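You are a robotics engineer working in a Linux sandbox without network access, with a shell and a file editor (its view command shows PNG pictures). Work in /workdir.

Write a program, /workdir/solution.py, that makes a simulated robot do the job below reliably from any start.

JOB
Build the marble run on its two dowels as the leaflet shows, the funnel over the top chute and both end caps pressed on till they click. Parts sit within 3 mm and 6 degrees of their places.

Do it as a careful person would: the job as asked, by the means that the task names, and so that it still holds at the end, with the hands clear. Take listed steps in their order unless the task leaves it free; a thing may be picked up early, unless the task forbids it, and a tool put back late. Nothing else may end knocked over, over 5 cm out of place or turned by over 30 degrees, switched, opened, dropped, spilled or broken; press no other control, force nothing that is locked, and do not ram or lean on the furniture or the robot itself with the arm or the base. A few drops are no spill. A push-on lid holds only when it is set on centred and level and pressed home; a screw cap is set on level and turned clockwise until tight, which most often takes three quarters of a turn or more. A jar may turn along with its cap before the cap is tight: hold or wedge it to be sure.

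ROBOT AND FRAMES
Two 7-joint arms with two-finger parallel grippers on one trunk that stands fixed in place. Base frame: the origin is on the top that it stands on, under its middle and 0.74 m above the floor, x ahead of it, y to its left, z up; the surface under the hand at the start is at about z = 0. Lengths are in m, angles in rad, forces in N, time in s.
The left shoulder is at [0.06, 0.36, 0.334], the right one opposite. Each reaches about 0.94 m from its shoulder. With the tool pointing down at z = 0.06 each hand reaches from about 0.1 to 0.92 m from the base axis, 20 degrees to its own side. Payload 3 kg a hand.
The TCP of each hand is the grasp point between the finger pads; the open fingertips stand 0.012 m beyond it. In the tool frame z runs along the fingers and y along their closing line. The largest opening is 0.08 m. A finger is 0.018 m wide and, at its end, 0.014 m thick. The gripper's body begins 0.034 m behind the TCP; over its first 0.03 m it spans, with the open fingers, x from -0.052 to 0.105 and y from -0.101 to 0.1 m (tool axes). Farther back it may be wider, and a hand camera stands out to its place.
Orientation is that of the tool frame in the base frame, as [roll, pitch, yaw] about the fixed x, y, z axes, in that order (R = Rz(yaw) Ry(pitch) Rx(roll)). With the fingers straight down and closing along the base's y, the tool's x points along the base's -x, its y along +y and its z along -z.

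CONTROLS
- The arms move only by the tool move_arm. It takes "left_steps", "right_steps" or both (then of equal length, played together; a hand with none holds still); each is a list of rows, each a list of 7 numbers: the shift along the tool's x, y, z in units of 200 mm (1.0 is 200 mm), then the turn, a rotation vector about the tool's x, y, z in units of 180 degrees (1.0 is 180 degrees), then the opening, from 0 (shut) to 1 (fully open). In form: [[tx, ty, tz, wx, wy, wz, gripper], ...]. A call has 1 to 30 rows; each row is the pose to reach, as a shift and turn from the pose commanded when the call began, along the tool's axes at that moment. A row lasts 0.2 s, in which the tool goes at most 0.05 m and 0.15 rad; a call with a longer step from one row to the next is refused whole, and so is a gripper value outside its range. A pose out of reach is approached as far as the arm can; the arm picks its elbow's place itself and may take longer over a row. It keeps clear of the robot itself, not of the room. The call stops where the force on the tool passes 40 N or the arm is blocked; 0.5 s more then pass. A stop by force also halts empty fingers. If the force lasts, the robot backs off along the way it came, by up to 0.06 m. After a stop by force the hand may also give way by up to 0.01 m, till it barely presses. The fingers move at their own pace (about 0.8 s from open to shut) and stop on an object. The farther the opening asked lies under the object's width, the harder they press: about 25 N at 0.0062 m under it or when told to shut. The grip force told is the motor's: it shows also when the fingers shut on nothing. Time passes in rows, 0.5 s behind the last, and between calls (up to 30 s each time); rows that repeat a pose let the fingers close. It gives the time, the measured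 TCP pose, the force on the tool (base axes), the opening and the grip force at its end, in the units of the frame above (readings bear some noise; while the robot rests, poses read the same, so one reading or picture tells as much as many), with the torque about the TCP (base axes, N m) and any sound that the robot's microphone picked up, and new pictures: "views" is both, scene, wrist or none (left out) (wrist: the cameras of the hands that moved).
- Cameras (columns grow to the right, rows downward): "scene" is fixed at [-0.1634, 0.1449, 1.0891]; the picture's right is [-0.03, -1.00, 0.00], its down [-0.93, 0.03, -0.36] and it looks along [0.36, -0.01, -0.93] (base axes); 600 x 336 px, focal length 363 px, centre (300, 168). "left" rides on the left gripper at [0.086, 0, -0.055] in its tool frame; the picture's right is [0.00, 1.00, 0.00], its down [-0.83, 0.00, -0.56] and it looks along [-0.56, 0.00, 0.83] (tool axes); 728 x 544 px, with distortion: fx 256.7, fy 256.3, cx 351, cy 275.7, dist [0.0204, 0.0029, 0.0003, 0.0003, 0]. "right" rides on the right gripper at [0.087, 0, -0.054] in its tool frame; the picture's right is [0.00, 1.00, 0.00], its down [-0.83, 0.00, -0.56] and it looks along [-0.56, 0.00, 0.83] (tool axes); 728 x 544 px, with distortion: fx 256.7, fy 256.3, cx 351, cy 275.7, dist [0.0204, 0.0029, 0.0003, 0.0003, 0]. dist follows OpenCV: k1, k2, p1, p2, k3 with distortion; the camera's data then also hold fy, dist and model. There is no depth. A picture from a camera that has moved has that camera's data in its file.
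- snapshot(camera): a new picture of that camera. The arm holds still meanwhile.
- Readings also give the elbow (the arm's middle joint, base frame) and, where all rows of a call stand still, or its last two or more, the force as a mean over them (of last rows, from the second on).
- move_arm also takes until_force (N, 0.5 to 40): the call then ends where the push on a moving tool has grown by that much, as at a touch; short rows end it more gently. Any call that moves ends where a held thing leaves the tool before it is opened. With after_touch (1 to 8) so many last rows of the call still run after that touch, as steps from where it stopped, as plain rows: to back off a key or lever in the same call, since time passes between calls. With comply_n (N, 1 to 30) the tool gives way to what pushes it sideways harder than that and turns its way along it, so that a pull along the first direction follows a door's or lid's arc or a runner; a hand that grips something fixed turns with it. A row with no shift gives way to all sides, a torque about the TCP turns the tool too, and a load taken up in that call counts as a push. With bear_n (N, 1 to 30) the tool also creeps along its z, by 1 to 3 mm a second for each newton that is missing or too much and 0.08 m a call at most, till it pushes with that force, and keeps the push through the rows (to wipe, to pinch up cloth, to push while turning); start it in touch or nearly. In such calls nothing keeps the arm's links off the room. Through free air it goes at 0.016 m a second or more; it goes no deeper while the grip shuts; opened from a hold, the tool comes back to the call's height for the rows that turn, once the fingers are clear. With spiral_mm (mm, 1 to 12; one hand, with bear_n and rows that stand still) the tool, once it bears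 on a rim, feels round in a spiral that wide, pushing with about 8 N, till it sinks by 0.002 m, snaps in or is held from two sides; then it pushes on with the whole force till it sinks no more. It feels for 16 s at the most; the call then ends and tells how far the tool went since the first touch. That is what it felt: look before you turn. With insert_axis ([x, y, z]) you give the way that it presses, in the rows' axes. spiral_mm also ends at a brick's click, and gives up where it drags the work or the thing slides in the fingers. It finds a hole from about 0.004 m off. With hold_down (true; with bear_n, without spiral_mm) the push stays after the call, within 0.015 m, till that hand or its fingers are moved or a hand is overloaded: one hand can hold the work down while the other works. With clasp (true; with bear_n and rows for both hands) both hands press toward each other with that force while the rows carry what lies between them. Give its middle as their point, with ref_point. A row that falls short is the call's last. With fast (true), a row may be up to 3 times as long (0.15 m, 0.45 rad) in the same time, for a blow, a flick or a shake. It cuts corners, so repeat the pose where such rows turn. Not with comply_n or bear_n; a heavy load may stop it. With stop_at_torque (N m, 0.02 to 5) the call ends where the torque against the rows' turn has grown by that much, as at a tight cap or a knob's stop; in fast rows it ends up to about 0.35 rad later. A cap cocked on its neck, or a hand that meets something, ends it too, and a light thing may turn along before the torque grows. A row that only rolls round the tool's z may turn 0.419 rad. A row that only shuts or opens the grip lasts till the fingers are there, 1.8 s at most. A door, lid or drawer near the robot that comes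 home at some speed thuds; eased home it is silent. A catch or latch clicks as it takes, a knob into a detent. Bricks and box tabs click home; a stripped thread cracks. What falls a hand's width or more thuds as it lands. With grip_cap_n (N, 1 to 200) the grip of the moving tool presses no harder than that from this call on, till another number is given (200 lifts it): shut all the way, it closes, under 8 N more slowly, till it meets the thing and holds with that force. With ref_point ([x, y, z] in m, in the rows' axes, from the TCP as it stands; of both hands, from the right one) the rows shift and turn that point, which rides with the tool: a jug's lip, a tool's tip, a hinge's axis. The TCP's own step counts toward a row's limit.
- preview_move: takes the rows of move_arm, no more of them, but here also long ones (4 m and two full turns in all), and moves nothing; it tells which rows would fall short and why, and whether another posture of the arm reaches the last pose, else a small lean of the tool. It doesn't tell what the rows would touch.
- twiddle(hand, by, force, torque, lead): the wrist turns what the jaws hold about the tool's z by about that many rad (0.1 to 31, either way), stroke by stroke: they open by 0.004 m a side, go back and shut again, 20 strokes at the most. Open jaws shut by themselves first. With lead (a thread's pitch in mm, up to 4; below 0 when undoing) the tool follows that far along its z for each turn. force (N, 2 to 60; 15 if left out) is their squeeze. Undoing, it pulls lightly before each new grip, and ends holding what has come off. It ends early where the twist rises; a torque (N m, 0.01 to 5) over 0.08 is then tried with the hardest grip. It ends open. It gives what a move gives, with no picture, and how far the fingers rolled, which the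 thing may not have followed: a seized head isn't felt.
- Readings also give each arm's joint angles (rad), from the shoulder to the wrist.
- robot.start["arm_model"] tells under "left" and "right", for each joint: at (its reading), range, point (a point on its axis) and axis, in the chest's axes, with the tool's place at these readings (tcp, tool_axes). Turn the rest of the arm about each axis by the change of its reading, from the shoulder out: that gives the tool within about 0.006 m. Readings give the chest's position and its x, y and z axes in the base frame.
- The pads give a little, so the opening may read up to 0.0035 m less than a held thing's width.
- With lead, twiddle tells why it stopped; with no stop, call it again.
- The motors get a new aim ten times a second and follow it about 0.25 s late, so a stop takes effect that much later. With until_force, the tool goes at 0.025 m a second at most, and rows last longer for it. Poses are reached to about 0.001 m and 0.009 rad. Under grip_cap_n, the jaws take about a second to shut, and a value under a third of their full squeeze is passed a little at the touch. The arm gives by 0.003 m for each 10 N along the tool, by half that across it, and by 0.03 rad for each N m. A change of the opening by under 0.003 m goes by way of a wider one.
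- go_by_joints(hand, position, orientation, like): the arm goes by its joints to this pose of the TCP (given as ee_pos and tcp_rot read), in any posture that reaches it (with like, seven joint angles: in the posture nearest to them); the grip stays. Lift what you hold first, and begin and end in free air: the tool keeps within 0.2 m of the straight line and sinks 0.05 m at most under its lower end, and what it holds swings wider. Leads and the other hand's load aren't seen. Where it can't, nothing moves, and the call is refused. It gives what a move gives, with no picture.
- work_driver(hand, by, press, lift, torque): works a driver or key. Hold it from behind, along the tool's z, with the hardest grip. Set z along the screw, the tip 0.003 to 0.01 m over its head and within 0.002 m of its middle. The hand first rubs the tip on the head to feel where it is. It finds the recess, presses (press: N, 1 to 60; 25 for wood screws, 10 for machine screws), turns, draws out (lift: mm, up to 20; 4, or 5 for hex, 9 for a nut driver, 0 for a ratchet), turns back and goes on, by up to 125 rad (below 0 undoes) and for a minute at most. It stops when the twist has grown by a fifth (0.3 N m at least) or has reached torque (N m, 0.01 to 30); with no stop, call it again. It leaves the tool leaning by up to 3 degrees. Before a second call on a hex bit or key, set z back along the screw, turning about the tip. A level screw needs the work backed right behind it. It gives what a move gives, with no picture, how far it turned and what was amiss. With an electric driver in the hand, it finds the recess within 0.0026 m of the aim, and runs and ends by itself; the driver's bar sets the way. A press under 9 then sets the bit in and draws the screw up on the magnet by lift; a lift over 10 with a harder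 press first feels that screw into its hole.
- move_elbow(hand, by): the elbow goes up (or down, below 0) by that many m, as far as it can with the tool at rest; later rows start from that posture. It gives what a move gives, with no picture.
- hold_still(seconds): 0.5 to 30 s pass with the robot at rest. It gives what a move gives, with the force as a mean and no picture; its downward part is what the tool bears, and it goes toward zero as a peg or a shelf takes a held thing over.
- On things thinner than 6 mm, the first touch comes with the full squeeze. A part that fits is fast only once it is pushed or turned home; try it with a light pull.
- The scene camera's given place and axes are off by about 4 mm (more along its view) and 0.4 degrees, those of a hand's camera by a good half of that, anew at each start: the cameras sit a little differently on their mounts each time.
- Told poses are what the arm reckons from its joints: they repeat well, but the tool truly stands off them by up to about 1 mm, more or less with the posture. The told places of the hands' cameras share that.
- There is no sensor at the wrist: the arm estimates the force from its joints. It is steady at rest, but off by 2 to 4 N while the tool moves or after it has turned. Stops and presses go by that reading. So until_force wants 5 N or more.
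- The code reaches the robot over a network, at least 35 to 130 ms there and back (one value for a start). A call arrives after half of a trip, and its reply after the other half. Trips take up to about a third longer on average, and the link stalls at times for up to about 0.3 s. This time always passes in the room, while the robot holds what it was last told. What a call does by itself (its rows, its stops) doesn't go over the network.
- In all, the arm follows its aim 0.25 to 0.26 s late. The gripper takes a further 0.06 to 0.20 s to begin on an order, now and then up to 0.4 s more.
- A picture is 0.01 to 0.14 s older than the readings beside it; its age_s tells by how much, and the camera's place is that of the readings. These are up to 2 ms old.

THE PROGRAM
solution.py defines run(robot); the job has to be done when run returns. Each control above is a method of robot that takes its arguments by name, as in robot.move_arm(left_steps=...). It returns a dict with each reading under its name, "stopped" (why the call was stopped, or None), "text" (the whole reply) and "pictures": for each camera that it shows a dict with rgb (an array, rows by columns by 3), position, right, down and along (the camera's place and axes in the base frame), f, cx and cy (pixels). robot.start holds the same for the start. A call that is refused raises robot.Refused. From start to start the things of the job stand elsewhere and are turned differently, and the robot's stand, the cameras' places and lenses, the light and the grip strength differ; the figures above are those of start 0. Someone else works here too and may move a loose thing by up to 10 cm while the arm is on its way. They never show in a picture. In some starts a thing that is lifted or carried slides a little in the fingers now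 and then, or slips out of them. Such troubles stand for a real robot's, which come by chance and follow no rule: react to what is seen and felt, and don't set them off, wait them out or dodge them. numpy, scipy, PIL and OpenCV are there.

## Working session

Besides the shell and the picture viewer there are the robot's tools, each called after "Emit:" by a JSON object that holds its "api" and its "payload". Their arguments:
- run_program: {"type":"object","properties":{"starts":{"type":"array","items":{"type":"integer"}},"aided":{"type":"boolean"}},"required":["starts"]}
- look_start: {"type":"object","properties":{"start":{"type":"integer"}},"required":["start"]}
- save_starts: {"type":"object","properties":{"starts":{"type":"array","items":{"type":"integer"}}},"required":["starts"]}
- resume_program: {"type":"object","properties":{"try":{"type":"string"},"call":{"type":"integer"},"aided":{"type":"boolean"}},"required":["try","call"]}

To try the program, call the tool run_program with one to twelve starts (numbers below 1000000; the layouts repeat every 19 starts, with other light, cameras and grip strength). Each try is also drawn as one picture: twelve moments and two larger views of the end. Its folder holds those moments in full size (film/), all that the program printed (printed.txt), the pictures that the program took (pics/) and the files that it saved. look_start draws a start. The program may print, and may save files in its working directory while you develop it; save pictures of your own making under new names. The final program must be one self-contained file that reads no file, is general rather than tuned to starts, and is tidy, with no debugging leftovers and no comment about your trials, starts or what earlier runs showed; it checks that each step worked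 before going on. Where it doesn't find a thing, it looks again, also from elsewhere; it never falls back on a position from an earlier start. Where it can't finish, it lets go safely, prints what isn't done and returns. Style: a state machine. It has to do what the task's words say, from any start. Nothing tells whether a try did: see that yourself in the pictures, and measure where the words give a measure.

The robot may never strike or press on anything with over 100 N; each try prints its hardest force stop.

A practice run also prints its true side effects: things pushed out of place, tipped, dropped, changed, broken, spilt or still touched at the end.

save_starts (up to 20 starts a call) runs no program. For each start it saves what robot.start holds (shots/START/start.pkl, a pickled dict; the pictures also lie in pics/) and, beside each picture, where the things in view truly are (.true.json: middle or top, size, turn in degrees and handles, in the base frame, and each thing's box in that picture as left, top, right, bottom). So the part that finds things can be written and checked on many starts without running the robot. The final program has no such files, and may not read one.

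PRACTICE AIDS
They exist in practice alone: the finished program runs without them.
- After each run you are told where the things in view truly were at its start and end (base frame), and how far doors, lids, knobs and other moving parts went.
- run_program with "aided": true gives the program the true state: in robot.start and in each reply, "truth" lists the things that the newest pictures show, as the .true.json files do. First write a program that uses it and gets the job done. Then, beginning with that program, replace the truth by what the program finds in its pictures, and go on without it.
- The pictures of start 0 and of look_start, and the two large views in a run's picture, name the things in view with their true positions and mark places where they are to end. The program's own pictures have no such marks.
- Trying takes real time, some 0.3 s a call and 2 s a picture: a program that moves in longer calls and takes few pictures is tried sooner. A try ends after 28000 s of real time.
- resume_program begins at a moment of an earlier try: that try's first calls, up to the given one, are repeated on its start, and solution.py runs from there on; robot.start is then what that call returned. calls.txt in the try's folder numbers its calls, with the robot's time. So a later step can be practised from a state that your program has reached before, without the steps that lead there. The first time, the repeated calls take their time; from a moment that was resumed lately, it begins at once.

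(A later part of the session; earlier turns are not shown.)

```bash
cd /workdir/dev; cat src/30_shapes.py src/40_views.py src/50_calibrate.py
```

```text
# ------------------------------------------------------------------ the kit's shapes

def segment(a, b, step):
    """Points along a straight edge, each followed by its direction."""
    a, b = np.asarray(a, float), np.asarray(b, float)
    count = int(norm(b - a) / step) + 1
    return np.hstack([a + (np.arange(count)[:, None] + 0.5) / count * (b - a), np.tile(unit(b - a), (count, 1))])


def circle(x, z, radius, step):
    angle = np.linspace(0, 2 * np.pi, max(12, int(2 * np.pi * radius / step)), endpoint=False)
    out = np.c_[np.cos(angle), np.sin(angle), 0 * angle]
    return np.hstack([[x, 0, z] + radius * out, np.cross(Z, out)])


class Solid:
    """An outline in the xz plane (mm), drawn out over a span of y or else spun round the upright at x."""
    CELL = 0.15 * MM

    def __init__(self, outline, span=None, x=0):
        self.corners, self.x = np.array(outline) * MM, x * MM
        self.span = span and np.array(span) * MM
        self.origin = self.corners.min(0) - 3 * self.CELL
        cells = np.round((self.corners - self.origin) / self.CELL).astype(np.int32)
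        filled = cv2.fillPoly(np.zeros(cells.max(0)[::-1] + 3, np.uint8), [cells], 1)
        self.mask = cv2.erode(filled, None).T > 0

    def contains(self, points):
        x, y, z = np.moveaxis(points, -1, 0)
        flat = (np.hypot(x - self.x, y) if self.span is None else x, z)
        inside = self.mask[tuple(np.clip((f - o) / self.CELL + 0.5, 0, n - 1).astype(int)
                                 for f, o, n in zip(flat, self.origin, self.mask.shape))]
        return inside if self.span is None else inside & (y > self.span[0] + 1e-4) & (y < self.span[1] - 1e-4)

    def sides(self):
        return zip(self.corners, np.roll(self.corners, -1, 0))

    def creases(self, step):
        if self.span is None:
            return [circle(self.x, z, r, step) for r, z in self.corners if r > 0]
        near, far = self.span
        return [segment(*ends, step) for (u, v), (s, t) in self.sides()
                for ends in (([u, near, v], [s, near, t]), ([u, far, v], [s, far, t]), ([u, near, v], [u, far, v]))]

    def hatching(self, step):
        """Lines that cover the faces swept by the outline."""
        outline = np.vstack([segment([u, 0, v], [s, 0, t], step) for (u, v), (s, t) in self.sides()])[:, [0, 2]]
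        return [circle(self.x, z, u, step) if self.span is None else segment(*([u, y, z] for y in self.span), step)
                for u, z in outline]

    def silhouette(self, eye, step):
        """Where the round faces turn away from an eye."""
        lines, out = [], eye - self.x * X
        for (r, z), (s, t) in self.sides() if self.span is None else ():
            cosine = (r + (s - r) / (t - z) * (eye[2] - z)) / norm(out[:2]) if t > z else 1
            if abs(cosine) < 0.95:
                for angle in heading(out) + np.arccos(cosine) * np.array([1, -1]):
                    side = np.array([np.cos(angle), np.sin(angle), 0])
                    lines.append(segment([self.x, 0, z] + r * side, [self.x, 0, t] + s * side, step))
        return lines


class Shape:
    """A rigid part of the kit, made of solids and of marks: the rims of its holes.

    Its rests tell which of its directions can point up on the table, and from how many degrees off it tips there."""

    def __init__(self, name, colour, solids, marks=(), step=2 * MM, rests=((Z, 2), (X, 30))):
        self.name, self.colour, self.solids, self.rests = name, colour, solids, rests
        self.creases = np.vstack([edge for solid in solids for edge in solid.creases(step)] + list(marks))
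        self.low, self.high = self.creases[:, :3].min(0), self.creases[:, :3].max(0)
        self.middle = (self.low + self.high) / 2
        self.round = len(solids) == 1
        self.skin = np.vstack([line[:, :3] for solid in solids for line in solid.creases(MM) + solid.hatching(2 * MM)])
        self.tree = cKDTree(self.skin)
        spray = np.random.default_rng(0).uniform(self.low, self.high, (6000, 3))
        self.body = spray[self.contains(spray)][:300]

    def contains(self, points):
        return np.any([solid.contains(points) for solid in self.solids], 0)

    def hides(self, points, eye):
        """Which points the shape hides from an eye, both given in its own frame."""
        way = unit(eye - points)
        near, far = np.sort([(corner - points) / (way + 1e-9) for corner in (self.low, self.high)], 0)
        near = np.maximum(near.max(1), 0)
        hidden = near < far.min(1)
        rays = points[hidden, None] + (near[hidden, None] + np.arange(1, 60) * MM)[..., None] * way[hidden, None]
        hidden[hidden] = self.contains(rays.astype(np.float32)).any(1)
        return hidden

    def edges(self, eye):
        edges = np.vstack([self.creases] + [line for s in self.solids for line in s.silhouette(eye, 2 * MM)])
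        broadside = norm(np.cross(edges[:, 3:], unit(eye - edges[:, :3])))
        edges = edges[1.4 * broadside > np.arange(len(edges)) * 0.618 % 1]      # fewer where they are foreshortened
        return edges[~self.hides(edges[:, :3], eye)]


def rectangle(u0, u1, z0, z1):
    return [(u0, z0), (u1, z0), (u1, z1), (u0, z1)]


def tube(length):
    return Solid(rectangle(4.3, 10, 0, length))


def dowel(x, tip):
    return Solid([(0, 18), (4, 18), (4, tip - 3), (2, tip), (0, tip)], x=x)


def slot_rim(z):
    corners = np.array([(214.5, -4.5, z), (225.5, -4.5, z), (225.5, 4.5, z), (214.5, 4.5, z)]) * MM
    return [segment(a, b, MM) for a, b in zip(corners, np.roll(corners, 1, 0))]


# Each part's origin lies at the foot of the hole that goes over a dowel; x points to its other end.
SPAN = 220 * MM
BASE = Shape("base", "wood", [Solid(rectangle(-30, 250, 0, 18), (-55, 55)), dowel(0, 246), dowel(220, 192)],
             [circle(192 * MM, 18 * MM, 15.75 * MM, 2 * MM)], 5 * MM)
WALL = [(13, 0), (180, -23.6), (207, -23.6), (207, -3.6), (180, -3.6), (13, 20)]
CHUTE = Shape("chute", "wood", [Solid(rectangle(-13, 13, 0, 14), (-14, 14)),
                                Solid(rectangle(207, 233, -24, -10), (-14, 14)),
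                                Solid(WALL, (-14, -10.4)), Solid(WALL, (10.4, 14)),
                                Solid([(13, 0), (180, -23.6), (180, -20.2), (13, 3.5)], (-10.4, 10.4))],
              [circle(0, 14 * MM, 4.5 * MM, MM), *slot_rim(-10)], 4 * MM,
              rests=((Z + 0.116 * X, 44), (Y, 27), (-Y, 27), (-Z - 0.116 * X, 0)))
FUNNEL = Shape("funnel", "teal", [tube(30), Solid(rectangle(9, 34, 13, 19), (-2, 2)),
                                  Solid([(10.5, 11), (12, 11), (12, 18), (26, 38), (24.5, 38), (10.5, 18)], x=46)],
               rests=((Z - 0.25 * X, 26), (0.37 * X + Y, 24), (0.37 * X - Y, 24), (0.27 * X - Z, 0)))
CUP = Shape("cup", "blue", [Solid([(0, 0), (14.6, 0), (15, 18), (13.3, 18), (13.3, 1.6), (0, 1.6)])],
            rests=((Z, 40), (X, 15), (-Z, 0)))
CAP = Shape("end cap", "red", [Solid([(0, 0), (13.9, 0), (13.7, 12.8), (0, 12.8)])], [circle(0, 0, 4 * MM, MM)], rests=CUP.rests)
SHORT = Shape("short spacer", "yellow", [tube(24)])
MEDIUM = Shape("medium spacer", "white", [tube(48)])
LONG = Shape("long spacer", "green", [tube(72)])


@dataclass(eq=False)
class Part:
    shape: Shape
    pose: np.ndarray
    score: float = 0.0          # how well the pictures bear it out, 0 to 1
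    hinge: np.ndarray = None    # the frame, within its own, in which it is nudged

    def __post_init__(self):
        self.hinge = pose(self.shape.middle) if self.hinge is None else self.hinge

    @property
    def middle(self):
        return apply(self.pose, self.shape.middle)

    @property
    def skin(self):
        return apply(self.pose, self.shape.skin)

    def nudged(self, twist, score=0.0):
        return Part(self.shape, nudged(self.pose @ self.hinge, twist) @ inverse(self.hinge), score, self.hinge)


# ------------------------------------------------------------------ pictures

# Hue (degrees) and saturation ranges once the picture is balanced on the table's grey.
COLOURS = {"red": (-15, 11, 0.3, 1), "wood": (16, 46, 0.19, 0.56), "yellow": (37, 56, 0.52, 1),
           "green": (108, 149, 0.24, 1), "teal": (153, 188, 0.26, 1), "blue": (205, 234, 0.25, 1),
           "white": (10, 90, 0.03, 0.22)}


def sample(image, pixels):
    """Image values at a 2-D array of pixel positions; 0 outside the image."""
    return cv2.remap(image, pixels.astype(np.float32), None, cv2.INTER_LINEAR).astype(np.float32)


class View:
    """One picture of a hand camera, with the place it was taken from."""
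    FINGER = np.array([(x * w, y, z) for x in (-1, 1) for w, y, z in
                       ((10, 1.5, 13), (10, 16, 13), (12, 1.5, -40), (12, 30, -40))]) * MM

    def __init__(self, picture, arm):
        self.arm, self.tool = arm, arm.pose
        axes = np.transpose([picture["right"], picture["down"], picture["along"]])
        self.told = pose(picture["position"], turn(rotvec(axes)))
        self.focal = np.array([picture["f"], picture.get("fy", picture["f"])])
        self.centre = np.array([picture["cx"], picture["cy"]])
        self.lens = np.array(picture.get("dist", np.zeros(5)))
        self.rgb = np.ascontiguousarray(picture["rgb"], np.uint8)
        self.clear = np.zeros(self.rgb.shape[:2], np.uint8)     # where the hand isn't in the way
        self.width = arm.width
        self.mask_hand()

    def mask_hand(self):
        palm = self.project(apply(self.tool, np.array([13, 0, -33]) * MM))
        self.clear[4:int(palm[1]), 4:-4] = 1
        for side in (1, -1):
            corners = self.project(apply(self.tool, (self.FINGER + self.width / 2 * Y) * [1, side, 1]))
            cv2.fillConvexPoly(self.clear, cv2.convexHull(corners.astype(np.int32)), 0)

    def without(self, parts):
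        """The view with some parts masked."""
        view, rest = copy.copy(self), np.ones_like(self.clear)
        rest[self.pixels_of(np.vstack([part.skin for part in parts]))] = 0
        view.clear = self.clear * cv2.erode(rest, None, iterations=4)
        return view

    @property
    def camera(self):
        return self.told @ self.arm.mount

    @cached_property
    def colours(self):
        """For each pixel, one bit for each of the kit's colours."""
        table = self.project(np.mgrid[0.1:0.52:0.005, -0.3:0.7:0.005, :1].T[0])
        some = sample(self.rgb, table)[sample(self.clear, table) > 0] + 1
        grey = np.median(self.rgb[-30:, ::6], (0, 1)) + 1
        for tolerance in (0.2, 0.12, 0.08):
            alike = np.ptp(np.log(some / grey), axis=1) < tolerance
            grey = np.median(some[alike], 0) if alike.sum() > 100 else grey
        balanced = cv2.GaussianBlur(self.rgb / grey.astype(np.float32), None, 0.7)
        hue, saturation, value = cv2.split(cv2.cvtColor(balanced, cv2.COLOR_RGB2HSV))
        hue[hue > 300] -= 360
        return sum(((hue > h0) & (hue < h1) & (saturation > s0) & (saturation <= s1) & (value > 0.15))
                   .astype(np.uint8) << bit for bit, (h0, h1, s0, s1) in enumerate(COLOURS.values()))

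    def coloured(self, *names):
        return np.float32(self.colours & sum(1 << list(COLOURS).index(name) for name in names) > 0)

    @cached_property
    def grain(self):
        """The doubled direction of edges as vectors, finely and coarsely blurred."""
        root = cv2.GaussianBlur(np.sqrt(self.rgb + np.float32(4)), None, 0.7)
        dx, dy = cv2.Scharr(root, -1, 1, 0) / 32, cv2.Scharr(root, -1, 0, 1) / 32
        xx, xy, yy = (np.einsum("ijk,ijk->ij", a, b) for a, b in ((dx, dx), (dx, dy), (dy, dy)))
        vectors = cv2.merge([xx - yy, 2 * xy]) / (xx + yy + 0.5 ** 2)[..., None]
        return (128 + 127 * np.dstack([cv2.GaussianBlur(vectors, None, s) for s in (1, 3)])).astype(np.uint8)

    def bend(self, x, y):
        k1, k2, p1, p2, k3 = self.lens.tolist()
        r2 = np.minimum(x * x + y * y, 9)
        gain = 1 + r2 * (k1 + r2 * (k2 + r2 * k3)) + 2 * (p1 * y + p2 * x)
        return np.stack([x * gain + p2 * r2, y * gain + p1 * r2], -1)

    def project(self, points):
        x, y, z = np.moveaxis(apply(inverse(self.camera).astype(points.dtype), points), -1, 0)
        z = np.maximum(z, 1e-3)
        pixels = self.bend(x / z, y / z) * self.focal.astype(points.dtype) + self.centre.astype(points.dtype)
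        return np.clip(pixels, -3000, 3000)

    def pixels_of(self, points):
        """The nearest rows and columns within the picture."""
        return tuple(np.clip(self.project(points)[:, ::-1] + 0.5, 0, np.array(self.clear.shape) - 1).astype(int).T)

    def rays(self, pixels):
        """Directions in the camera's frame."""
        flat = bent = (pixels - self.centre) / self.focal
        for _ in range(8):
            flat = flat + bent - self.bend(*flat.T)
        return unit(np.c_[flat, np.ones(len(flat))])

    def sees(self, points, others=()):
        """Which points are in the picture and hidden neither by the hand nor by some parts."""
        seen = sample(self.clear, self.project(points)[None])[0] > 0 if len(points) else np.zeros(0, bool)
        for other in others:
            back = inverse(other.pose)
            seen[seen] = ~other.shape.hides(apply(back, points[seen]), apply(back, self.camera[:3, 3]))
        return seen

    def edges(self, part, others, frame):
        """The edges of a part that should show in this picture, in some frame."""
        edges, T = part.shape.edges(apply(inverse(part.pose), self.camera[:3, 3])), inverse(frame) @ part.pose
        edges = edges[self.sees(apply(part.pose, edges[:, :3]), [other for other in others if other is not part])]
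        return np.hstack([apply(T, edges[:, :3]), edges[:, 3:] @ T[:3, :3].T])

    def trace(self, T, edges):
        """Pixels of edges at a pose, and the directions across them."""
        pixels = self.project(apply(T, edges[:, :3]))
        along = unit(self.project(apply(T, edges[:, :3] + 1e-4 * edges[:, 3:])) - pixels)
        return pixels, along[:, ::-1] * [1, -1]

    def find_edges(self, pixels, across, reach):
        """How far off the nearest clear edge lies from each pixel, and how clear it is (0 to 1)."""
        offsets = np.arange(-2 * reach - 2, 2 * reach + 2.1, 0.5)
        lines = pixels[:, None] + offsets[:, None] * across[:, None]
        along = across[:, None, ::-1] * [1, -1]
        strips = np.sqrt([sample(self.rgb, lines + s * along) + 4 for s in (-1, 0, 1)])
        slope = norm(ndimage.gaussian_filter1d(2 * strips.mean(0), 1.2, axis=1, order=1))
        askew = norm(ndimage.gaussian_filter1d((strips[2] - strips[0]) / 2, 1.2, axis=1))
        rise = norm(ndimage.gaussian_filter1d(strips.mean(0) ** 4.4, 1.2, axis=1, order=1))     # in units of light
        before, at, after = rise[:, :-2], rise[:, 1:-1], rise[:, 2:]
        clarity = (slope ** 2 / (slope ** 2 + 9 * askew ** 2 + 0.3 ** 2))[:, 1:-1] * (at > before) * (at >= after)
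        fine = np.clip(0.25 * (after - before) / np.maximum(2 * at - before - after, 1e-6), -0.25, 0.25)
        merit = clarity * slope[:, 1:-1] ** 0.3 * np.exp(-0.5 * (offsets[1:-1] / reach) ** 2)
        best = np.arange(len(pixels)), merit.argmax(1)
        return (offsets[1:-1] + fine)[best], clarity[best]


def leeway(shift, swing):
    """How far a pose may be off along (mm) and about (degrees) its own axes."""
    return np.r_[np.broadcast_to(shift, 3) * MM, np.broadcast_to(swing, 3) * DEG] + 1e-6


def edge_equations(view, T, edges, reach):
    """For each edge: its motion in the picture per twist of the part, its offset and its clarity."""
    pixels, across = view.trace(T, edges)
    points = edges[:, :3]
    rate = np.transpose([np.sum((view.project(apply(T, points + 1e-4 * axis)) - pixels) * across, 1) / 1e-4
                         for axis in (X, Y, Z)])
    return np.c_[rate, np.cross(points, rate), np.transpose(view.find_edges(pixels, across, reach))]


def robust_step(rates, offsets, clarity, reach, spread, gone):
    """The step that best meets edge equations, given the prior spread and the way gone so far."""
    step = np.zeros(len(spread))
    for scale in np.geomspace(reach, max(0.3 * reach, 0.6), 5):
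        weighted = rates.T * clarity / (1 + ((offsets - rates @ step) / scale) ** 2) ** 2
        step = np.linalg.solve(weighted @ rates + np.diag(spread ** -2), weighted @ offsets - gone / spread ** 2)
    return step


def fit(part, views, spread, others=(), riders=(), reaches=(4, 2.5, 1.5, 1.5)):
    """The part, moved so that its edges, and those of the parts that ride on it, lie on edges in the pictures."""
    gone, score = np.zeros(6), 0.0
    riding = [(view, view.edges(rider, [part, *riders, *others], part.pose @ part.hinge))
              for view in views for rider in riders]
    for count, reach in enumerate(reaches):
        T = nudged(part.pose @ part.hinge, gone)
        if count % 2 == 0:
            seen = [(view, view.edges(part.nudged(gone), [*riders, *others], T)) for view in views]
        rows = [edge_equations(view, T, edges, reach) for view, edges in seen + riding if len(edges) > 8]
        if not rows:
            return Part(part.shape, part.pose)
        rows = np.vstack(rows)
        rates, offsets, clarity = rows[:, :6], rows[:, 6], rows[:, 7]
        step = robust_step(rates, offsets, clarity, reach, spread, gone)
        gone += step
        score = np.mean(clarity * np.exp(-0.5 * (offsets - rates @ step) ** 2))
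    return part.nudged(gone, score)


def best_views(part, views, count=4):
    """The views that show most of a part, from nearest."""
    body = apply(part.pose, part.shape.body[:40])
    merit = [view.sees(body).mean() ** 2 / norm(view.camera[:3, 3] - part.middle) for view in views]
    return [views[i] for i in np.argsort(merit)[::-1][:count] if merit[i] > 0]


def search(part, views, spread, others=(), tries=150):
    """The part, moved to where colours and edge directions suit it best, by ever finer random trials."""
    random, clues = np.random.default_rng(1), []
    frame, body = part.pose @ part.hinge, apply(inverse(part.hinge), part.shape.body[:50])
    for view in views:
        edges = random.permutation(view.edges(part, others, frame))[:160]
        if len(edges) > 8:
            angle = 2 * heading(view.trace(frame, edges)[1])
            clues.append((view, np.vstack([body, edges[:, :3]]).astype(np.float32),
                          np.tile(np.c_[np.cos(angle), np.sin(angle)], 2), view.coloured(part.shape.colour)))
    elite = np.zeros((1, 6))
    for scale in (1, 0.5, 0.25, 0.12, 0.06):
        twists = np.vstack([elite, random.choice(elite, tries) + random.normal(0, scale * spread, (tries, 6))])
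        R, t = np.float32(frame[:3, :3] @ turn(twists[:, 3:])), np.float32(apply(frame, twists[:, :3]))
        merit = -0.002 * np.sum((twists / spread) ** 2, 1)
        for view, points, directions, coloured in clues:
            pixels = view.project(points @ R.transpose(0, 2, 1) + t[:, None])
            clear = sample(view.clear, pixels)
            agreement = np.einsum("hnk,nk->hn", sample(view.grain, pixels[:, 50:]) / 128 - 1, directions)
            merit += np.mean(agreement * clear[:, 50:], 1) / len(clues)
            if part.shape.colour != "wood":
                merit += np.mean((sample(coloured, pixels[:, :50]) - 0.7) * clear[:, :50], 1) / len(clues)
        elite = twists[np.argsort(-merit)[:8]]
    return part.nudged(elite[0])


# ------------------------------------------------------------------ camera mounts

# Edges of a fingertip in mm from its gripping face: the black pad's outline and the white rim's outer side.
FINGERTIP = [[(9, 1, 9.6), (9, 9.45, 9.6), (9, 9.45, -4.5)], [(7.5, 8.8, -5.35), (-9, 8.8, -5.35), (-9, 1, -5.35)],
             [(9, 14.33, -4.5), (9, 14.33, 8)]]


def match_features(views):
    """Rows of two view numbers and the two rays along which they see the same spot."""
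    finder, matcher, found = cv2.SIFT_create(1500, contrastThreshold=0.015), cv2.BFMatcher(), []
    for view in views:
        spots, looks = finder.detectAndCompute(cv2.cvtColor(view.rgb, cv2.COLOR_RGB2GRAY),
                                               cv2.erode(view.clear, None, iterations=8))
        found.append((view.rays(cv2.KeyPoint_convert(spots) - 0.25), looks))
    return np.array([(i, j, *found[i][0][best.queryIdx], *found[j][0][best.trainIdx])
                     for i, j in itertools.combinations(range(len(views)), 2)
                     for best, second in matcher.knnMatch(found[i][1], found[j][1], k=2)
                     if best.distance < 0.75 * second.distance])


def ray_misses(views, matches):
    """By how many pixels the matched rays miss each other."""
    first, second = np.array([view.camera for view in views])[matches[:, :2].astype(int).T]
    base_line = second[:, :3, 3] - first[:, :3, 3]
    a = np.einsum("nij,nj->ni", first[:, :3, :3], matches[:, 2:5])
    b = np.einsum("nij,nj->ni", second[:, :3, :3], matches[:, 5:8])
    across_a, across_b = np.cross(base_line, a), np.cross(base_line, b)
    return views[0].focal[0] * np.sum(across_a * b, 1) / np.hypot(norm(across_a), norm(across_b))


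def calibrate(arm, views):
    """Set the camera's mount so that rays to one spot meet and the fingertips show where they are."""
    matches = match_features(views)
    matches = matches[np.abs(ray_misses(views, matches)) < 12]
    still = copy.copy(views[0])
    still.rgb = np.mean([view.rgb for view in views], 0).astype(np.uint8)
    lines = [((np.array(line) * MM + still.width / 2 * Y) * [1, side, 1])[::side] for side in (1, -1) for line in FINGERTIP]
    edges = np.vstack([segment(a, b, 0.6 * MM)[2:-2] for line in lines for a, b in zip(line, line[1:])])

    def contrast(twist):
        arm.mount = nudged(np.eye(4), twist)
        pixels, across = still.trace(still.tool, edges)
        return np.diff(sample(still.rgb, np.array([pixels - 2 * across, pixels + 2 * across])), axis=0).sum()

    def misses(twist):
        arm.mount = nudged(np.eye(4), twist)
        moved = np.sum((still.project(apply(still.tool, edges[:, :3])) - pixels) * across, 1)
        return np.r_[0.5 * ray_misses(views, matches), clarity * (moved - offsets), twist / leeway((1.5, 1.5, 2.5), 0.15)]

    twist = max(np.random.default_rng(3).normal(0, leeway((2.5, 2.5, 3.5), 0), (2000, 6)), key=contrast)
    for reach in (2.5, 1.5, 1.5):
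        arm.mount = nudged(np.eye(4), twist)
        pixels, across = still.trace(still.tool, edges)
        offsets, clarity = still.find_edges(pixels, across, reach)
        twist = least_squares(misses, twist, loss="cauchy", f_scale=reach / 3, x_scale=1e-3).x
    arm.mount = nudged(np.eye(4), twist)
```

```bash
cd /workdir/dev; cat src/60_find.py src/70_room.py
```

```text
# ------------------------------------------------------------------ finding the parts

class Sheet:
    """A grid on a stack of parallel planes, onto which pictures are laid."""
    CELL = 2 * MM

    def __init__(self, frame, size):
        self.frame, blocks = frame, (np.array(size) / self.CELL / 8).astype(int)
        self.size = tuple(8 * blocks)
        self.knots = np.dstack(np.meshgrid(*[(8 * np.arange(n) + 3.5) * self.CELL for n in blocks], [0]))

    def lay(self, views, images, depth):
        """Each view's image on one plane, with weights that tell where it shows it well."""
        knots = apply(self.frame, self.knots + depth * Z).astype(np.float32)
        for view, image in zip(views, images):
            facing = unit(view.camera[:3, 3] - knots) @ self.frame[:3, 2]
            pixels = cv2.resize(view.project(knots), self.size)
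            weight = cv2.resize(np.clip(4 * (facing - 0.45), 0, 1).astype(np.float32), self.size)
            yield sample(image, pixels), weight * cv2.remap(view.clear, pixels, None, cv2.INTER_NEAREST)

    def vote(self, layers):
        """The weighted mean of laid images, marked down where few views show the place."""
        total, count = 0, 0.3
        for image, weight in layers:
            total, count = total + image * weight, count + weight
        return total / np.maximum(count, 2)

    def points(self, rows, columns, depths):
        return apply(self.frame, np.c_[columns * self.CELL, rows * self.CELL, depths + 0 * rows])

    def peaks(self, score, depths, least, count, apart=11):
        rows, columns = np.nonzero((score >= cv2.dilate(score, np.ones((apart, apart)))) & (score > least))
        best = np.argsort(-score[rows, columns])[:count]
        return self.points(rows, columns, np.broadcast_to(depths, score.shape)[rows, columns])[best]


TABLE = Sheet(pose([0, -0.5, 0]), (0.75, 1.35))


def ring_kernel(inner, outer):
    ticks = np.arange(-int(outer / Sheet.CELL), int(outer / Sheet.CELL) + 1) * Sheet.CELL
    radius = np.hypot(*np.meshgrid(ticks, ticks))
    return ((radius >= inner) & (radius <= outer)).astype(np.uint8)


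def ring_mean(image, inner, outer):
    kernel = ring_kernel(inner, outer)
    return cv2.filter2D(image, -1, kernel / kernel.sum())


def best_depths(depths, rate):
    """For each cell of a sheet, the best rating over its planes and the depth that has it."""
    best = where = np.float32(-1)
    for depth in depths:
        rating = rate(depth)
        best, where = np.maximum(best, rating), np.where(rating > best, np.float32(depth), where)
    return best, where


def pairs_apart(points, distance):
    return [(a, b) for a, b in itertools.permutations(points, 2) if abs(norm(b - a) - distance) < 6 * MM]


def guess_base(views):
    """Dowels are the only upright lines that look like wood or spacers from all sides."""
    wood = [view.coloured("wood", "yellow", "green") for view in views]
    score = np.mean([TABLE.vote(TABLE.lay(views, wood, z * MM)) for z in range(50, 190, 22)], 0)
    feet = TABLE.peaks(ring_mean(score, 0, 3 * MM) - 0.7 * ring_mean(score, 10 * MM, 20 * MM), 0.0, 0.15, 6)
    return [Part(BASE, pose(a, turn(heading(b - a) * Z))) for a, b in pairs_apart(feet, SPAN)]


def find_holes(views, heights, colour=None):
    """Dark holes with a light rim, of one colour or of any."""
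    images = [cv2.merge([grey, grey * cv2.dilate(view.coloured(colour), None) if colour else grey])
              for view in views for grey in [view.rgb.mean(2, dtype=np.float32)]]

    def holes(image):
        rim = cv2.erode(image[..., 1], ring_kernel(7 * MM, 9 * MM))
        return np.clip(1 - (image[..., 0] + 1) / (rim + 1), 0, 0.5)

    score, heights = best_depths(np.array(heights) * MM, lambda z: cv2.blur(
        TABLE.vote((holes(image), weight) for image, weight in TABLE.lay(views, images, z)), (3, 3)))
    return TABLE.peaks(score, heights, 0.06, 12)


def guess_chutes(views):
    """A chute shows as two holes in wood, a known distance apart."""
    guesses, fall = [], np.arctan2(24 * MM, SPAN)
    for a, b in pairs_apart(find_holes(views, range(10, 80, 4), "wood"), SPAN / np.cos(fall)):
        tilt = -np.arcsin(unit(b - a)[2]) - fall
        guesses.append(Part(CHUTE, pose(a, turn(heading(b - a) * Z) @ turn(tilt * Y)) @ pose(-14 * MM * Z)))
    return guesses


def spots_of_colour(shape, views):
    """Places where all views show a part's colour, and less of it round about."""
    height, inner, outer = (24, 20, 34) if shape is FUNNEL else (12, 9, 20)
    score = TABLE.vote(TABLE.lay(views, [view.coloured(shape.colour) for view in views], height * MM))
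    score = ring_mean(score, 0, inner * MM) - ring_mean(score, outer * MM, (outer + 12) * MM)
    return TABLE.peaks(score, 0.0, 0.2, 12, 15)


def resting(shape, spot, rotation):
    """A part with its middle over a spot and its lowest point on the table."""
    T = pose(spot - rotation @ shape.middle, rotation)
    return Part(shape, shifted(T, -lowest(T, shape.creases[:, :3]) * Z))


def settled(part):
    """A part, tipped into the nearest of its rests on the table."""
    R = part.pose[:3, :3]
    spin = turn(heading(R[2]) * Z * part.shape.round)
    up = max((R @ spin @ unit(up) for up, _ in part.shape.rests), key=lambda up: up[2])
    return resting(part.shape, part.middle, raising(up) @ R)


def loose_leeway(part, height=2):
    """How far a part that rests on something may be off the pose known for it."""
    upness = np.abs(part.pose[2, :3])
    shift = 3 + (height - 3) * upness ** 2
    if not part.shape.round:
        return leeway(shift, (0, 0, 1) if part.shape is BASE else (2, 1.5, 2) if part.shape is CHUTE else 5)
    return leeway(shift, (0.5, 0.5, 0) if upness[2] > 0.99 else (3 + 3 * upness) * [1, 1, 0])


def find_upright(shape, views):
    if shape in (BASE, CHUTE):
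        return guess_base(views) if shape is BASE else guess_chutes(views)
    if shape is not FUNNEL:
        spots = find_holes(views, (48, 52)) if shape is MEDIUM else spots_of_colour(shape, views)
        return [resting(shape, spot, np.eye(3)) for spot in spots]
    guesses = [resting(shape, spot - 15 * MM * R[:, 0], R) for spot in spots_of_colour(shape, views)[:2]
               for R in turn(np.arange(8)[:, None] * 45 * DEG * Z) @ turn(10 * DEG * Y)]
    return [search(guess, best_views(guess, views), leeway(5, (5, 7, 18))) for guess in guesses]


def find_lying(shape, views):
    if not shape.round:
        return []
    guesses = [resting(shape, spot, R) for spot in spots_of_colour(shape, views)[:6]
               for R in turn(np.arange(8 if shape in (CUP, CAP) else 4)[:, None] * 45 * DEG * Z) @ turn(90 * DEG * Y)]
    spread = leeway((2, 4, 0.25 * shape.high[2] / MM), (20, 0, 0))
    return [search(guess, best_views(guess, views), spread) for guess in guesses]


def colour_share(part, views, others):
    """How much of a part has its colour in a typical view."""
    body = apply(part.pose, part.shape.body[:80])
    shares = [sample(view.coloured(part.shape.colour), view.project(body)[None])[0][view.sees(body, others)]
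              for view in views]
    return np.median([share.mean() for share in shares if len(share) > 10] or [0])


def rated(part, views, spread, others=()):
    """The fitted part, with a score that counts its colour too."""
    part = fit(part, views, spread, others)
    if part.shape.colour != "wood":
        part.score *= min(1, colour_share(part, views, others) / (0.4 if part.shape is MEDIUM else 0.75))
    return part


def refound(part, views, spread, others):
    """The part as it shows near the pose known for it."""
    return best_of(rated(guess, views, spread, others) for guess in (part, search(part, views, spread, others)))


def pinched(shape, tool, view):
    """A held part as a picture shows it, where the tool's pose on it is known quite well."""
    part = Part(shape, view.tool @ inverse(tool), hinge=pose(tool[:3, 3], turn((heading(tool[:3, 1]) - 90 * DEG) * Z)))
    spread = leeway(0.3, (0.2, 0.1, 0) if shape.round else (0.3, 0.7, 0.7 if shape is CHUTE else 5))
    return best_of(fit(start, [view], spread) for start in (part, search(part, [view], spread)))


def followed(before, old_view, view):
    """A part that was seen in the fingers, as a later picture shows it: it has slid if it doesn't look the same."""
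    shape, firm = before.shape, pinched(before.shape, inverse(before.pose) @ old_view.tool, view)
    skin = shape.skin[old_view.sees(before.skin, [before])]

    def pattern(part, view):
        return unit(sample(view.grain, view.project(apply(part.pose, skin))[None])[0, :, :2].ravel() - 128)

    def merit(part, old=pattern(before, old_view)):
        return part.score + pattern(part, view) @ old

    note("   slid?", before.score, firm.score, merit(firm) - firm.score)  # dev
    if merit(firm) > before.score + 0.68:
        return firm
    slide = leeway((4, 0.5, 4), (0.7, 6, 0 if shape.round else 0.7 if shape is CHUTE else 5))
    spread = slide * [1, 1, 1, 1, 0.5, 1]
    starts = [search(firm, [view], slide * [scale, 1, scale, 1, scale, 1], tries=300) for scale in (0.7, 1.5, 3)]
    best = max([firm] + [fit(start, [view], spread) for start in [firm, *starts]], key=merit)
    for twist in np.random.default_rng(2).normal(0, 0.6 * slide * [1, 0, 1, 0, 1, shape is FUNNEL], (20, 6)):
        best = max(best, fit(best.nudged(twist), [view], spread, reaches=(7, 4, 2.5, 1.5)), key=merit)
    return best if merit(best) > merit(firm) + 0.1 else firm


def best_of(parts):
    return max(parts, key=lambda part: part.score)


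def overlap(a, b):
    gaps = cKDTree(apply(a.pose, a.shape.body)).query(apply(b.pose, b.shape.body))[0]
    return np.mean(gaps < 5 * MM) > 0.15


def find(shape, count, views, known=(), doubted=()):
    """Up to `count` parts of one shape that aren't among those known; those doubted before count for less."""
    candidates = []
    for propose in (find_upright, find_lying):
        for guess in propose(shape, views):
            part = rated(guess, best_views(guess, views, 6), loose_leeway(guess))
            part.score *= 0.7 ** sum(other.shape is shape and norm(other.middle - part.middle) < 8 * MM for other in doubted)
            candidates.append(part)
        found = []
        for part in sorted(candidates, key=lambda part: -part.score):
            if part.score > SEEN and not any(overlap(part, other) for other in [*known, *found]):
                found.append(part)
        if len(found) >= count and found[count - 1].score > SURE:
            break
    return found[:count]


SEEN, FAIR, SOUND, SURE = 0.2, 0.3, 0.45, 0.55


# ------------------------------------------------------------------ what is in the way

SLOPE = Sheet(pose([0.4, -0.5, 0], turn(-60 * DEG * Y)), (0.31, 1.35))      # leaflets lean like this
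LEAFLET_HEIGHT = 0.267
MAST_PLATE = Part(Shape("mast plate", None, [Solid(rectangle(-90, 73, 88, 108), (-26, 26))]), np.eye(4))


def agreement(sheet, views, greys, depth):
    """How well the pictures' patterns match on one plane: near 1 where a surface lies in it."""
    total = squares = count = 0
    for image, weight in sheet.lay(views, greys, depth):
        image -= cv2.blur(image, (5, 5))
        image *= weight / np.sqrt(cv2.blur(image * image, (7, 7)) + 0.15 ** 2)
        total, squares, count = total + image, squares + image * image, count + weight
    return cv2.blur((total * total - squares) / np.maximum(count * (count - 1), 9), (5, 5))


def matching_depths(sheet, views, depths):
    greys = [cv2.GaussianBlur(np.sqrt(view.rgb.mean(2, dtype=np.float32)), None, 0.7) for view in views]
    return best_depths(depths, lambda depth: agreement(sheet, views, greys, depth))


def map_clutter(views):
    """Points on the low things on the table."""
    score, heights = matching_depths(TABLE, views, np.arange(0, 90, 3) * MM)
    rows, columns = np.nonzero(score > 0.35)
    points, outdone = TABLE.points(rows, columns, heights[rows, columns]), 0
    for view in views:      # a match is a ghost if its pixels match better elsewhere
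        pixels, best = view.pixels_of(points), np.zeros(view.clear.shape, np.float32)
        np.maximum.at(best, pixels, score[rows, columns])
        outdone += view.clear[pixels] * ((0.8 * cv2.dilate(best, None)[pixels] > score[rows, columns]) - 0.5)
    points = points[(outdone < 0) & (points[:, 2] > 7 * MM)]
    return points[cKDTree(points).query_ball_point(points, 7 * MM, return_length=True) > 6]


def map_leaflets(views):
    """Points on each leaflet: a large patch of pattern on a leaning plane."""
    score, depths = matching_depths(SLOPE, views, np.arange(0, -170, -3) * MM)
    matched, leaflets = score > 0.35, []
    matched[:, :8] = False
    while matched.sum() > 800:
        values, counts = np.unique(depths[matched], return_counts=True)
        flush = matched & (np.abs(depths - values[counts.argmax()]) < 13 * MM)
        patches, count = ndimage.label(ndimage.binary_dilation(flush, iterations=3))
        for rows, columns in (np.nonzero(flush & (patches == patch + 1)) for patch in range(count)):
            if len(rows) > 500 and columns.std() > 12:
                plane = np.polyfit(rows, depths[rows, columns], 1)
                rows, columns = np.mgrid[rows.min() + 3:rows.max() - 2, :200].reshape(2, -1)
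                points = SLOPE.points(rows, columns, np.polyval(plane, rows))
                leaflets.append(points[points[:, 2] < LEAFLET_HEIGHT])
        matched &= ~flush
    return leaflets


def apart_from(points, parts):
    """The points that belong to none of some parts."""
    return points[cKDTree(np.vstack([part.skin for part in parts])).query(points)[0] > 9 * MM]


def ball(radius, count=500):
    """Points spread evenly over a sphere."""
    z, angle = np.linspace(-1, 1, count), 2.4 * np.arange(count)
    return radius * np.c_[np.sqrt(1 - z * z) * np.cos(angle), np.sqrt(1 - z * z) * np.sin(angle), z]


LINK_SKIN = ball(LINK_RADIUS - 4 * MM, 260)[:150]       # the lower half


@cache
def robot_points(arms, parked):
    """Points on what a hand must keep clear of: the mast, both arms' feet and the parked arm, if any."""
    points = [MAST_PLATE.skin, box_skin((-250, -20, 900), (15, 20, 900), 2), circle(0, 0.06, 0.052, MM)[:, :3]]
    points += [arm.chain.shoulder * [1, 1, 0] + circle(0, z, radius, MM)[:, :3]
               for arm in arms for z, radius in ((0.15, 0.082), (0.4, 0.065))]
    if parked:
        links = parked.chain.links(parked.chain.solve(parked.way_to_park()[-1][None])[0])[0]
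        points += [middle + ball(LINK_RADIUS) for middle in links]
    return np.vstack(points)


class Relief:
    """Everything in the way as a height map, so that a pose that is clear can be reached from above."""
    CELL, CORNER, SHAPE = 2 * MM, np.array([-0.1, -0.6]), (450, 800)
    MARGINS = np.array([0, 2, 4, 6, 10, 14, 20, 28]) * MM

    def __init__(self, points, base):
        self.middle = base.middle
        heights = np.zeros(self.SHAPE, np.float32)
        np.maximum.at(heights, self.cells(points), points[:, 2])
        back, left = self.cells(base.middle + [0.315, 0.8, 0])      # the window sill and the side wall
        heights[back:] = heights[:, left:] = 2
        self.grown = np.dstack([cv2.dilate(heights, ring_kernel(0, m + MM)) for m in self.MARGINS])

    def open_spots(self, footprint, count=3):
        """Places between the robot and the base that leave most room round a footprint."""
        spots = self.middle * [1, 1, 0] + np.mgrid[-0.24:-0.115:0.01, -0.25:0.25:0.01, :1].reshape(3, -1).T
        low, high = (cv2.distanceTransform(np.uint8(self.grown[..., 0] < z), cv2.DIST_L2, 5)
                     [self.cells(spots[:, None] + footprint)].min(1) * self.CELL for z in (3 * MM, 35 * MM))
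        merit, best = np.minimum(low, 0.04) + 0.2 * np.minimum(high, 0.13) - 0.02 * norm(spots - self.middle), []
        merit[(low < 8 * MM) | (spots[:, 0] < 0.12)] = -np.inf
        while len(best) < count and merit.max() > -np.inf:
            best.append(spots[merit.argmax()])
            merit[norm(spots - best[-1]) < 0.05] = -np.inf
        return best

    def cells(self, points):
        cells = np.clip(np.rint((points[..., :2] - self.CORNER) / self.CELL), 0, np.array(self.SHAPE) - 1)
        return tuple(np.moveaxis(cells.astype(int), -1, 0))

    def clearance(self, points, sideways=False):
        """The widest margin that points keep from everything, or only to their sides; below 0 if they touch."""
        clear = (points[:, 2:] > self.grown[self.cells(points)] + (-1.5 * MM if sideways else self.MARGINS)).all(0)
        return self.MARGINS[clear].max(initial=-2 * MM)
```

```bash
cd /workdir/dev; cat src/80_plan.py
```

```text
# ------------------------------------------------------------------ planning a step

@dataclass
class Step:
    """One part of the leaflet and its place on the base, in mm from the foot of the tall dowel."""
    shape: Shape
    x: float
    seat: float             # the part's height when it is home
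    entries: tuple          # its heights where a hole meets a dowel's tip, or it meets the recess
    yaw: float = 0

    def at(self, height):
        return pose(np.array([self.x, 0, height]) * MM, turn(self.yaw * DEG * Z))

    @property
    def tips(self):
        """Where the part first meets the base."""
        return np.array([(0, 0, 246), (220, 0, 192)] if self.shape is CHUTE else [(self.x, 0, self.entries[0])]) * MM

    @property
    def release(self):
        """The palm can't pass a dowel's tip, so a spacer slides the rest of the way."""
        return self.entries[0] - 22 if self.shape in SPACERS else self.seat


SPACERS = (SHORT, MEDIUM, LONG)
LEAFLET = [Step(CUP, 192, 14, (18,)),
           Step(MEDIUM, 0, 18, (246,)), Step(SHORT, 220, 18, (192,)), Step(CHUTE, 0, 66, (246, 216)),
           Step(SHORT, 0, 80, (246,)), Step(LONG, 220, 56, (192,)), Step(CHUTE, 220, 128, (270, 192), 180),
           Step(LONG, 0, 118, (246,)), Step(SHORT, 220, 142, (192,)), Step(CHUTE, 0, 190, (246, 216)),
           Step(FUNNEL, 0, 204, (246,)),
           Step(CAP, 0, 236, (246,)), Step(CAP, 220, 182, (192,))]


def built(base, done):
    return [Part(step.shape, base.pose @ step.at(step.seat)) for step in LEAFLET[:done]]


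@dataclass(eq=False)
class Grasp:
    """A way to hold a part."""
    shape: Shape
    pose: np.ndarray        # the tool's, in the part's frame
    width: float
    cost: float

    @property
    def opening(self):
        return self.width + (5.5 if self.shape is CHUTE else 8) * MM

    @cached_property
    def fits(self):
        """Whether the open hand keeps off the part, and the part hangs no lower than it may in travel."""
        gaps = self.shape.tree.query
        return apply(inverse(self.pose), self.shape.creases[:, :3])[:, 2].max() < 0.075 \
            and gaps(apply(self.pose, HAND), distance_upper_bound=6 * MM)[0].min() == np.inf \
            and gaps(apply(self.pose, fingers(self.opening)), distance_upper_bound=2.5 * MM)[0].min() == np.inf


@dataclass
class Plan:
    cost: float
    arm: Arm = None
    part: Part = None
    grasp: Grasp = None
    source: np.ndarray = None       # the part's pose, of those that look alike the one to grasp it by
    pick: np.ndarray = None         # the tool's pose for taking it
    goal: np.ndarray = None         # the part's pose where it is let go
    goals: object = None            # what else would do

    def __bool__(self):
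        return bool(self.cost < np.inf)


def spins(step):
    return np.array([pose(rotation=turn(angle * DEG * Z)) for angle in np.arange(0, 360, step)])


def chute_grasps():
    """Across both walls or by one; best with the camera raised over one end, so that it sees that hole."""
    for out in (45, 62, 80, 92, 103, 115, 130, 150, 175):
        for (x, yaw), pitch in itertools.product(((out, 180), (220 - out, 0)), (-45, -37, -30, -25, -20, -10, 0, 12, 20, 30)):
            z = 17 + abs(pitch) / 8 - 0.141 * x
            cost = abs(out - 105) / 25 + abs(pitch + 20) / 25 + 2 * (pitch < 10 and out > 92 - 0.6 * pitch)
            yield (x, 0, z), tool_down(yaw * DEG, pitch * DEG), 28, cost
            for y in (-12.2, 12.2):
                yield (x, y, z + 4), tool_down(yaw * DEG, pitch * DEG), 3.6, cost + 8
            for roll, width in ((90, 20), (180, 28), (270, 20)):        # for one that has fallen over
                R = turn(roll * DEG * unit(X - 0.141 * Z))
                yield (x, 0, 12 - 0.141 * x) + (20 - width / 2) * R[:, 2], R @ tool_down(yaw * DEG, pitch * DEG), width, cost


def funnel_grasps():
    """By its tube; best with the bowl in front of the camera."""
    for z, yaw, pitch in itertools.product((21, 2), range(-180, 180, 15), (-35, -25, -10, *range(0, 320, 15))):
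        tilt = abs(wrap((pitch + 10) * DEG))
        yield (0, 0, z), tool_down(yaw * DEG, pitch * DEG), 20, 1.4 * tilt + abs(yaw) / 90 + 3 * (z < 21)


def round_grasps(shape):
    """Near the upper end. The cup is held so that the fingers keep off the base and the dowel beside the recess."""
    for lean in (0, 7, 14, 21, 29, 37, 45, 52, 60, 75, 90) + (105, 120, 135, 150, 165) * (shape not in SPACERS):
        if shape is CUP:
            place = -2, 0, np.interp(lean, (0, 30, 60, 90, 135), (18, 20.5, 20, 12, 1))
        elif shape is CAP:
            place = 0, 0, np.interp(lean, (60, 90, 135), (13, 10, 0))
        else:
            place = 0, 0, max(shape.high[2] / MM - 14, 15)
        for pitch in {lean, -lean}:
            yield place, tool_down(0, pitch * DEG), round(2 * shape.high[0] / MM), lean / (60 if shape is CUP else 30)


@cache
def grasps(shape):
    """The ways to hold a part, in groups of one width."""
    groups = {}
    for place, rotation, width, cost in (chute_grasps() if shape is CHUTE else
                                         funnel_grasps() if shape is FUNNEL else round_grasps(shape)):
        groups.setdefault(width, []).append(Grasp(shape, pose(np.array(place) * MM, rotation), width * MM, cost))
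    return list(groups.values())


def squeeze_cost(clearance, least):
    return np.inf if clearance < least - 1e-6 else 8 * np.exp((least - clearance) / (4 * MM))


def pose_costs(arm, poses, opening, relief, finger_margin):
    """What speaks against going down to each of some tool poses: tight places and awkward postures."""
    costs, tips, chain, q = np.zeros(len(poses)), fingers(opening), arm.chain, None
    for i, T in enumerate(poses):
        costs[i] = 0.5 * squeeze_cost(relief.clearance(apply(T, tips), sideways=True), finger_margin)
        if costs[i] < np.inf:
            costs[i] += squeeze_cost(relief.clearance(apply(T, HAND)), 2 * MM)
    for T in arm.refused:
        costs[(norm((poses - T)[:, :2, 3]) < 15 * MM) & (np.abs(poses - T).max((1, 2)) < 0.2)] += 25
    left = np.flatnonzero(costs < np.inf)
    for share in (1, 0.6, 0.3, 0):
        if not len(left):
            break
        tools = np.array([shifted(T, share * max(TRAVEL_Z - T[2, 3], 0) * Z) for T in poses[left]])
        q, reached = chain.solve(tools, q)
        room, swivel = np.minimum(q - chain.low, chain.high - q), np.abs(q[:, 2])
        reached &= (room[:, 6] > 0.08) | (swivel < 0.6)     # a wrist at its stop throws the elbow about
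        costs[left] += np.where(reached, 1.5 * np.exp(-room.min(1) / 0.1) + swivel + 0.05 * q[:, 4] ** 2
                                + 0.5 * np.maximum(1.2 - q[:, 3], 0), np.inf)
        left, q = left[reached], q[reached]
        for i, T, links in zip(left, tools[reached], chain.links(q) if len(q) else ()):
            from_itself = min(cdist(links[-5:], links[:8]).min() - 0.05, cdist(apply(T, HAND[::30]), links[:8]).min())
            costs[i] += 8 * np.exp((0.09 - from_itself) / 0.012)
            if share in (0, 1):
                costs[i] += squeeze_cost(relief.clearance((links[-7:, None] + LINK_SKIN).reshape(-1, 3)), 6 * MM)
    return np.where(costs < 60, costs, np.inf)


def goals_on_base(base, step):
    """For a grasp: the poses in which a step's part may be let go on the base, their costs, and the fingers' margin."""
    ends = base.pose @ step.at(step.release) @ spins(7.5 if step.shape is CUP else 15 if step.shape.round else 360)
    return lambda grasp: (ends[(ends @ grasp.pose)[:, 2, 2] < 0.05 - 0.5 * (not step.shape.round)], 0,
                          2 * MM * (step.shape is CUP))


def goals_on_table(shape, relief, prospect):
    """The same for setting a part down in the open, where `prospect` tells the cost of going on from there."""
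    places = []
    for spot in relief.open_spots((shape.body[:60] - shape.middle) @ turn(90 * DEG * Z)):
        for up, basin in shape.rests:
            for yaw in range(90, 450, 180 if shape is CHUTE else 360 if shape.round and up[2] else 90):
                part = resting(shape, spot, turn(yaw * DEG * Z) @ raising(up))
                cost = prospect(part) if basin else np.inf
                places += [(part.pose @ spin, basin * DEG * share, cost) for share in (0, 0.5, 1)
                           for spin in spins(20 if shape.round else 360) if cost < np.inf]
    if not places:
        return lambda grasp: (np.zeros((0, 4, 4)), 0, 0)
    rests, tilts, costs = map(np.array, zip(*places))

    def goals(grasp):       # the hand leans less than it should and lets the part tip into its rest
        ends, swing = rests.copy(), unit(np.cross((rests @ grasp.pose)[:, :3, 2], -Z))
        ends[:, :3, :3] = turn(tilts[:, None] * swing) @ rests[:, :3, :3]
        ends[:, :3, 3] += (rests - ends)[:, :3, :3] @ shape.middle
        ends[:, 2, 3] -= lowest(ends, shape.creases[:, :3])
        drops = np.max([0 * tilts, 5 * MM - lowest(ends @ grasp.pose, HAND),
                        MM - lowest(ends @ grasp.pose, fingers(grasp.opening))], 0)
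        ends[:, 2, 3] += drops
        fine = drops < (60 if shape is CHUTE else 15 if shape is FUNNEL else 5) * MM
        return ends[fine], (costs + 6 * tilts + 200 * drops)[fine], 0
    return goals


def rate_goals(arm, holds, relief, goals):
    """For each of some grasps of one width: the goals that suit it, their costs and the wrist's twist at them."""
    ends, costs, finger_margins = zip(*map(goals, holds))
    tools = np.concatenate([some @ grasp.pose for some, grasp in zip(ends, holds)])
    cuts = np.cumsum([len(some) for some in ends])
    extras = np.split(pose_costs(arm, tools, holds[0].opening, relief, finger_margins[0]), cuts)
    return list(zip(ends, map(np.add, costs, extras), np.split(arm.chain.twist(tools), cuts)))


def ways_to_take(part, group):
    """Grasps from above, each raised as far as the fingertips need to stay off what the part rests on."""
    shape = part.shape
    floor = max(lowest(part.pose, shape.creases[:, :3]), 0) + 1.5 * MM
    looks_same = [part] + [part.nudged(np.r_[0, 0, 0, np.pi * Y])] * (shape in SPACERS)
    alike = np.array([same.pose @ spin for same in looks_same for spin in spins(10 if shape.round else 360)])
    for grasp in group:
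        for source, T in zip(alike, alike @ grasp.pose):
            if T[2, 2] < -0.6 and abs(T[2, 1]) < 0.4:
                lift = max(floor - lowest(T, fingers(grasp.opening)), 0)
                if lift < 8 * MM and grasp.fits:
                    yield grasp, source, shifted(T, lift * Z), grasp.cost + 4 * abs(T[2, 1]) + 200 * lift


def best_plan(arm, part, relief, goals):
    """The cheapest way for one arm to bring a part to one of its goals; its cost is infinite if there is none."""
    best = Plan(np.inf, arm, part)
    for group in grasps(part.shape):
        options = list(ways_to_take(part, [grasp for grasp in group if grasp.cost < best.cost]))
        if not options:
            continue
        holds, sources, picks, costs = map(np.array, zip(*options))
        costs += pose_costs(arm, picks, group[0].opening, relief, 0)
        while costs.min() < best.cost:      # a few grasps at a time, the most promising first
            batch = list(dict.fromkeys(holds[np.argsort(costs)][:np.sum(costs < best.cost)]))[:3 if part.shape.round else 30]
            for grasp, (ends, end_costs, twists) in zip(batch, rate_goals(arm, batch, relief, goals)):
                own = np.flatnonzero(holds == grasp)
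                totals = costs[own, None] + end_costs + 0.3 * np.abs(arm.chain.twist(picks[own])[:, None] - twists)
                if totals.min(initial=np.inf) < best.cost:
                    i, j = np.unravel_index(totals.argmin(), totals.shape)
                    best = Plan(totals[i, j], arm, part, grasp, sources[own[i]], picks[own[i]], ends[j], goals)
                costs[own] = np.inf
    return best


def cheapest(plans):
    return min(plans, key=lambda plan: plan.cost, default=Plan(np.inf))
```

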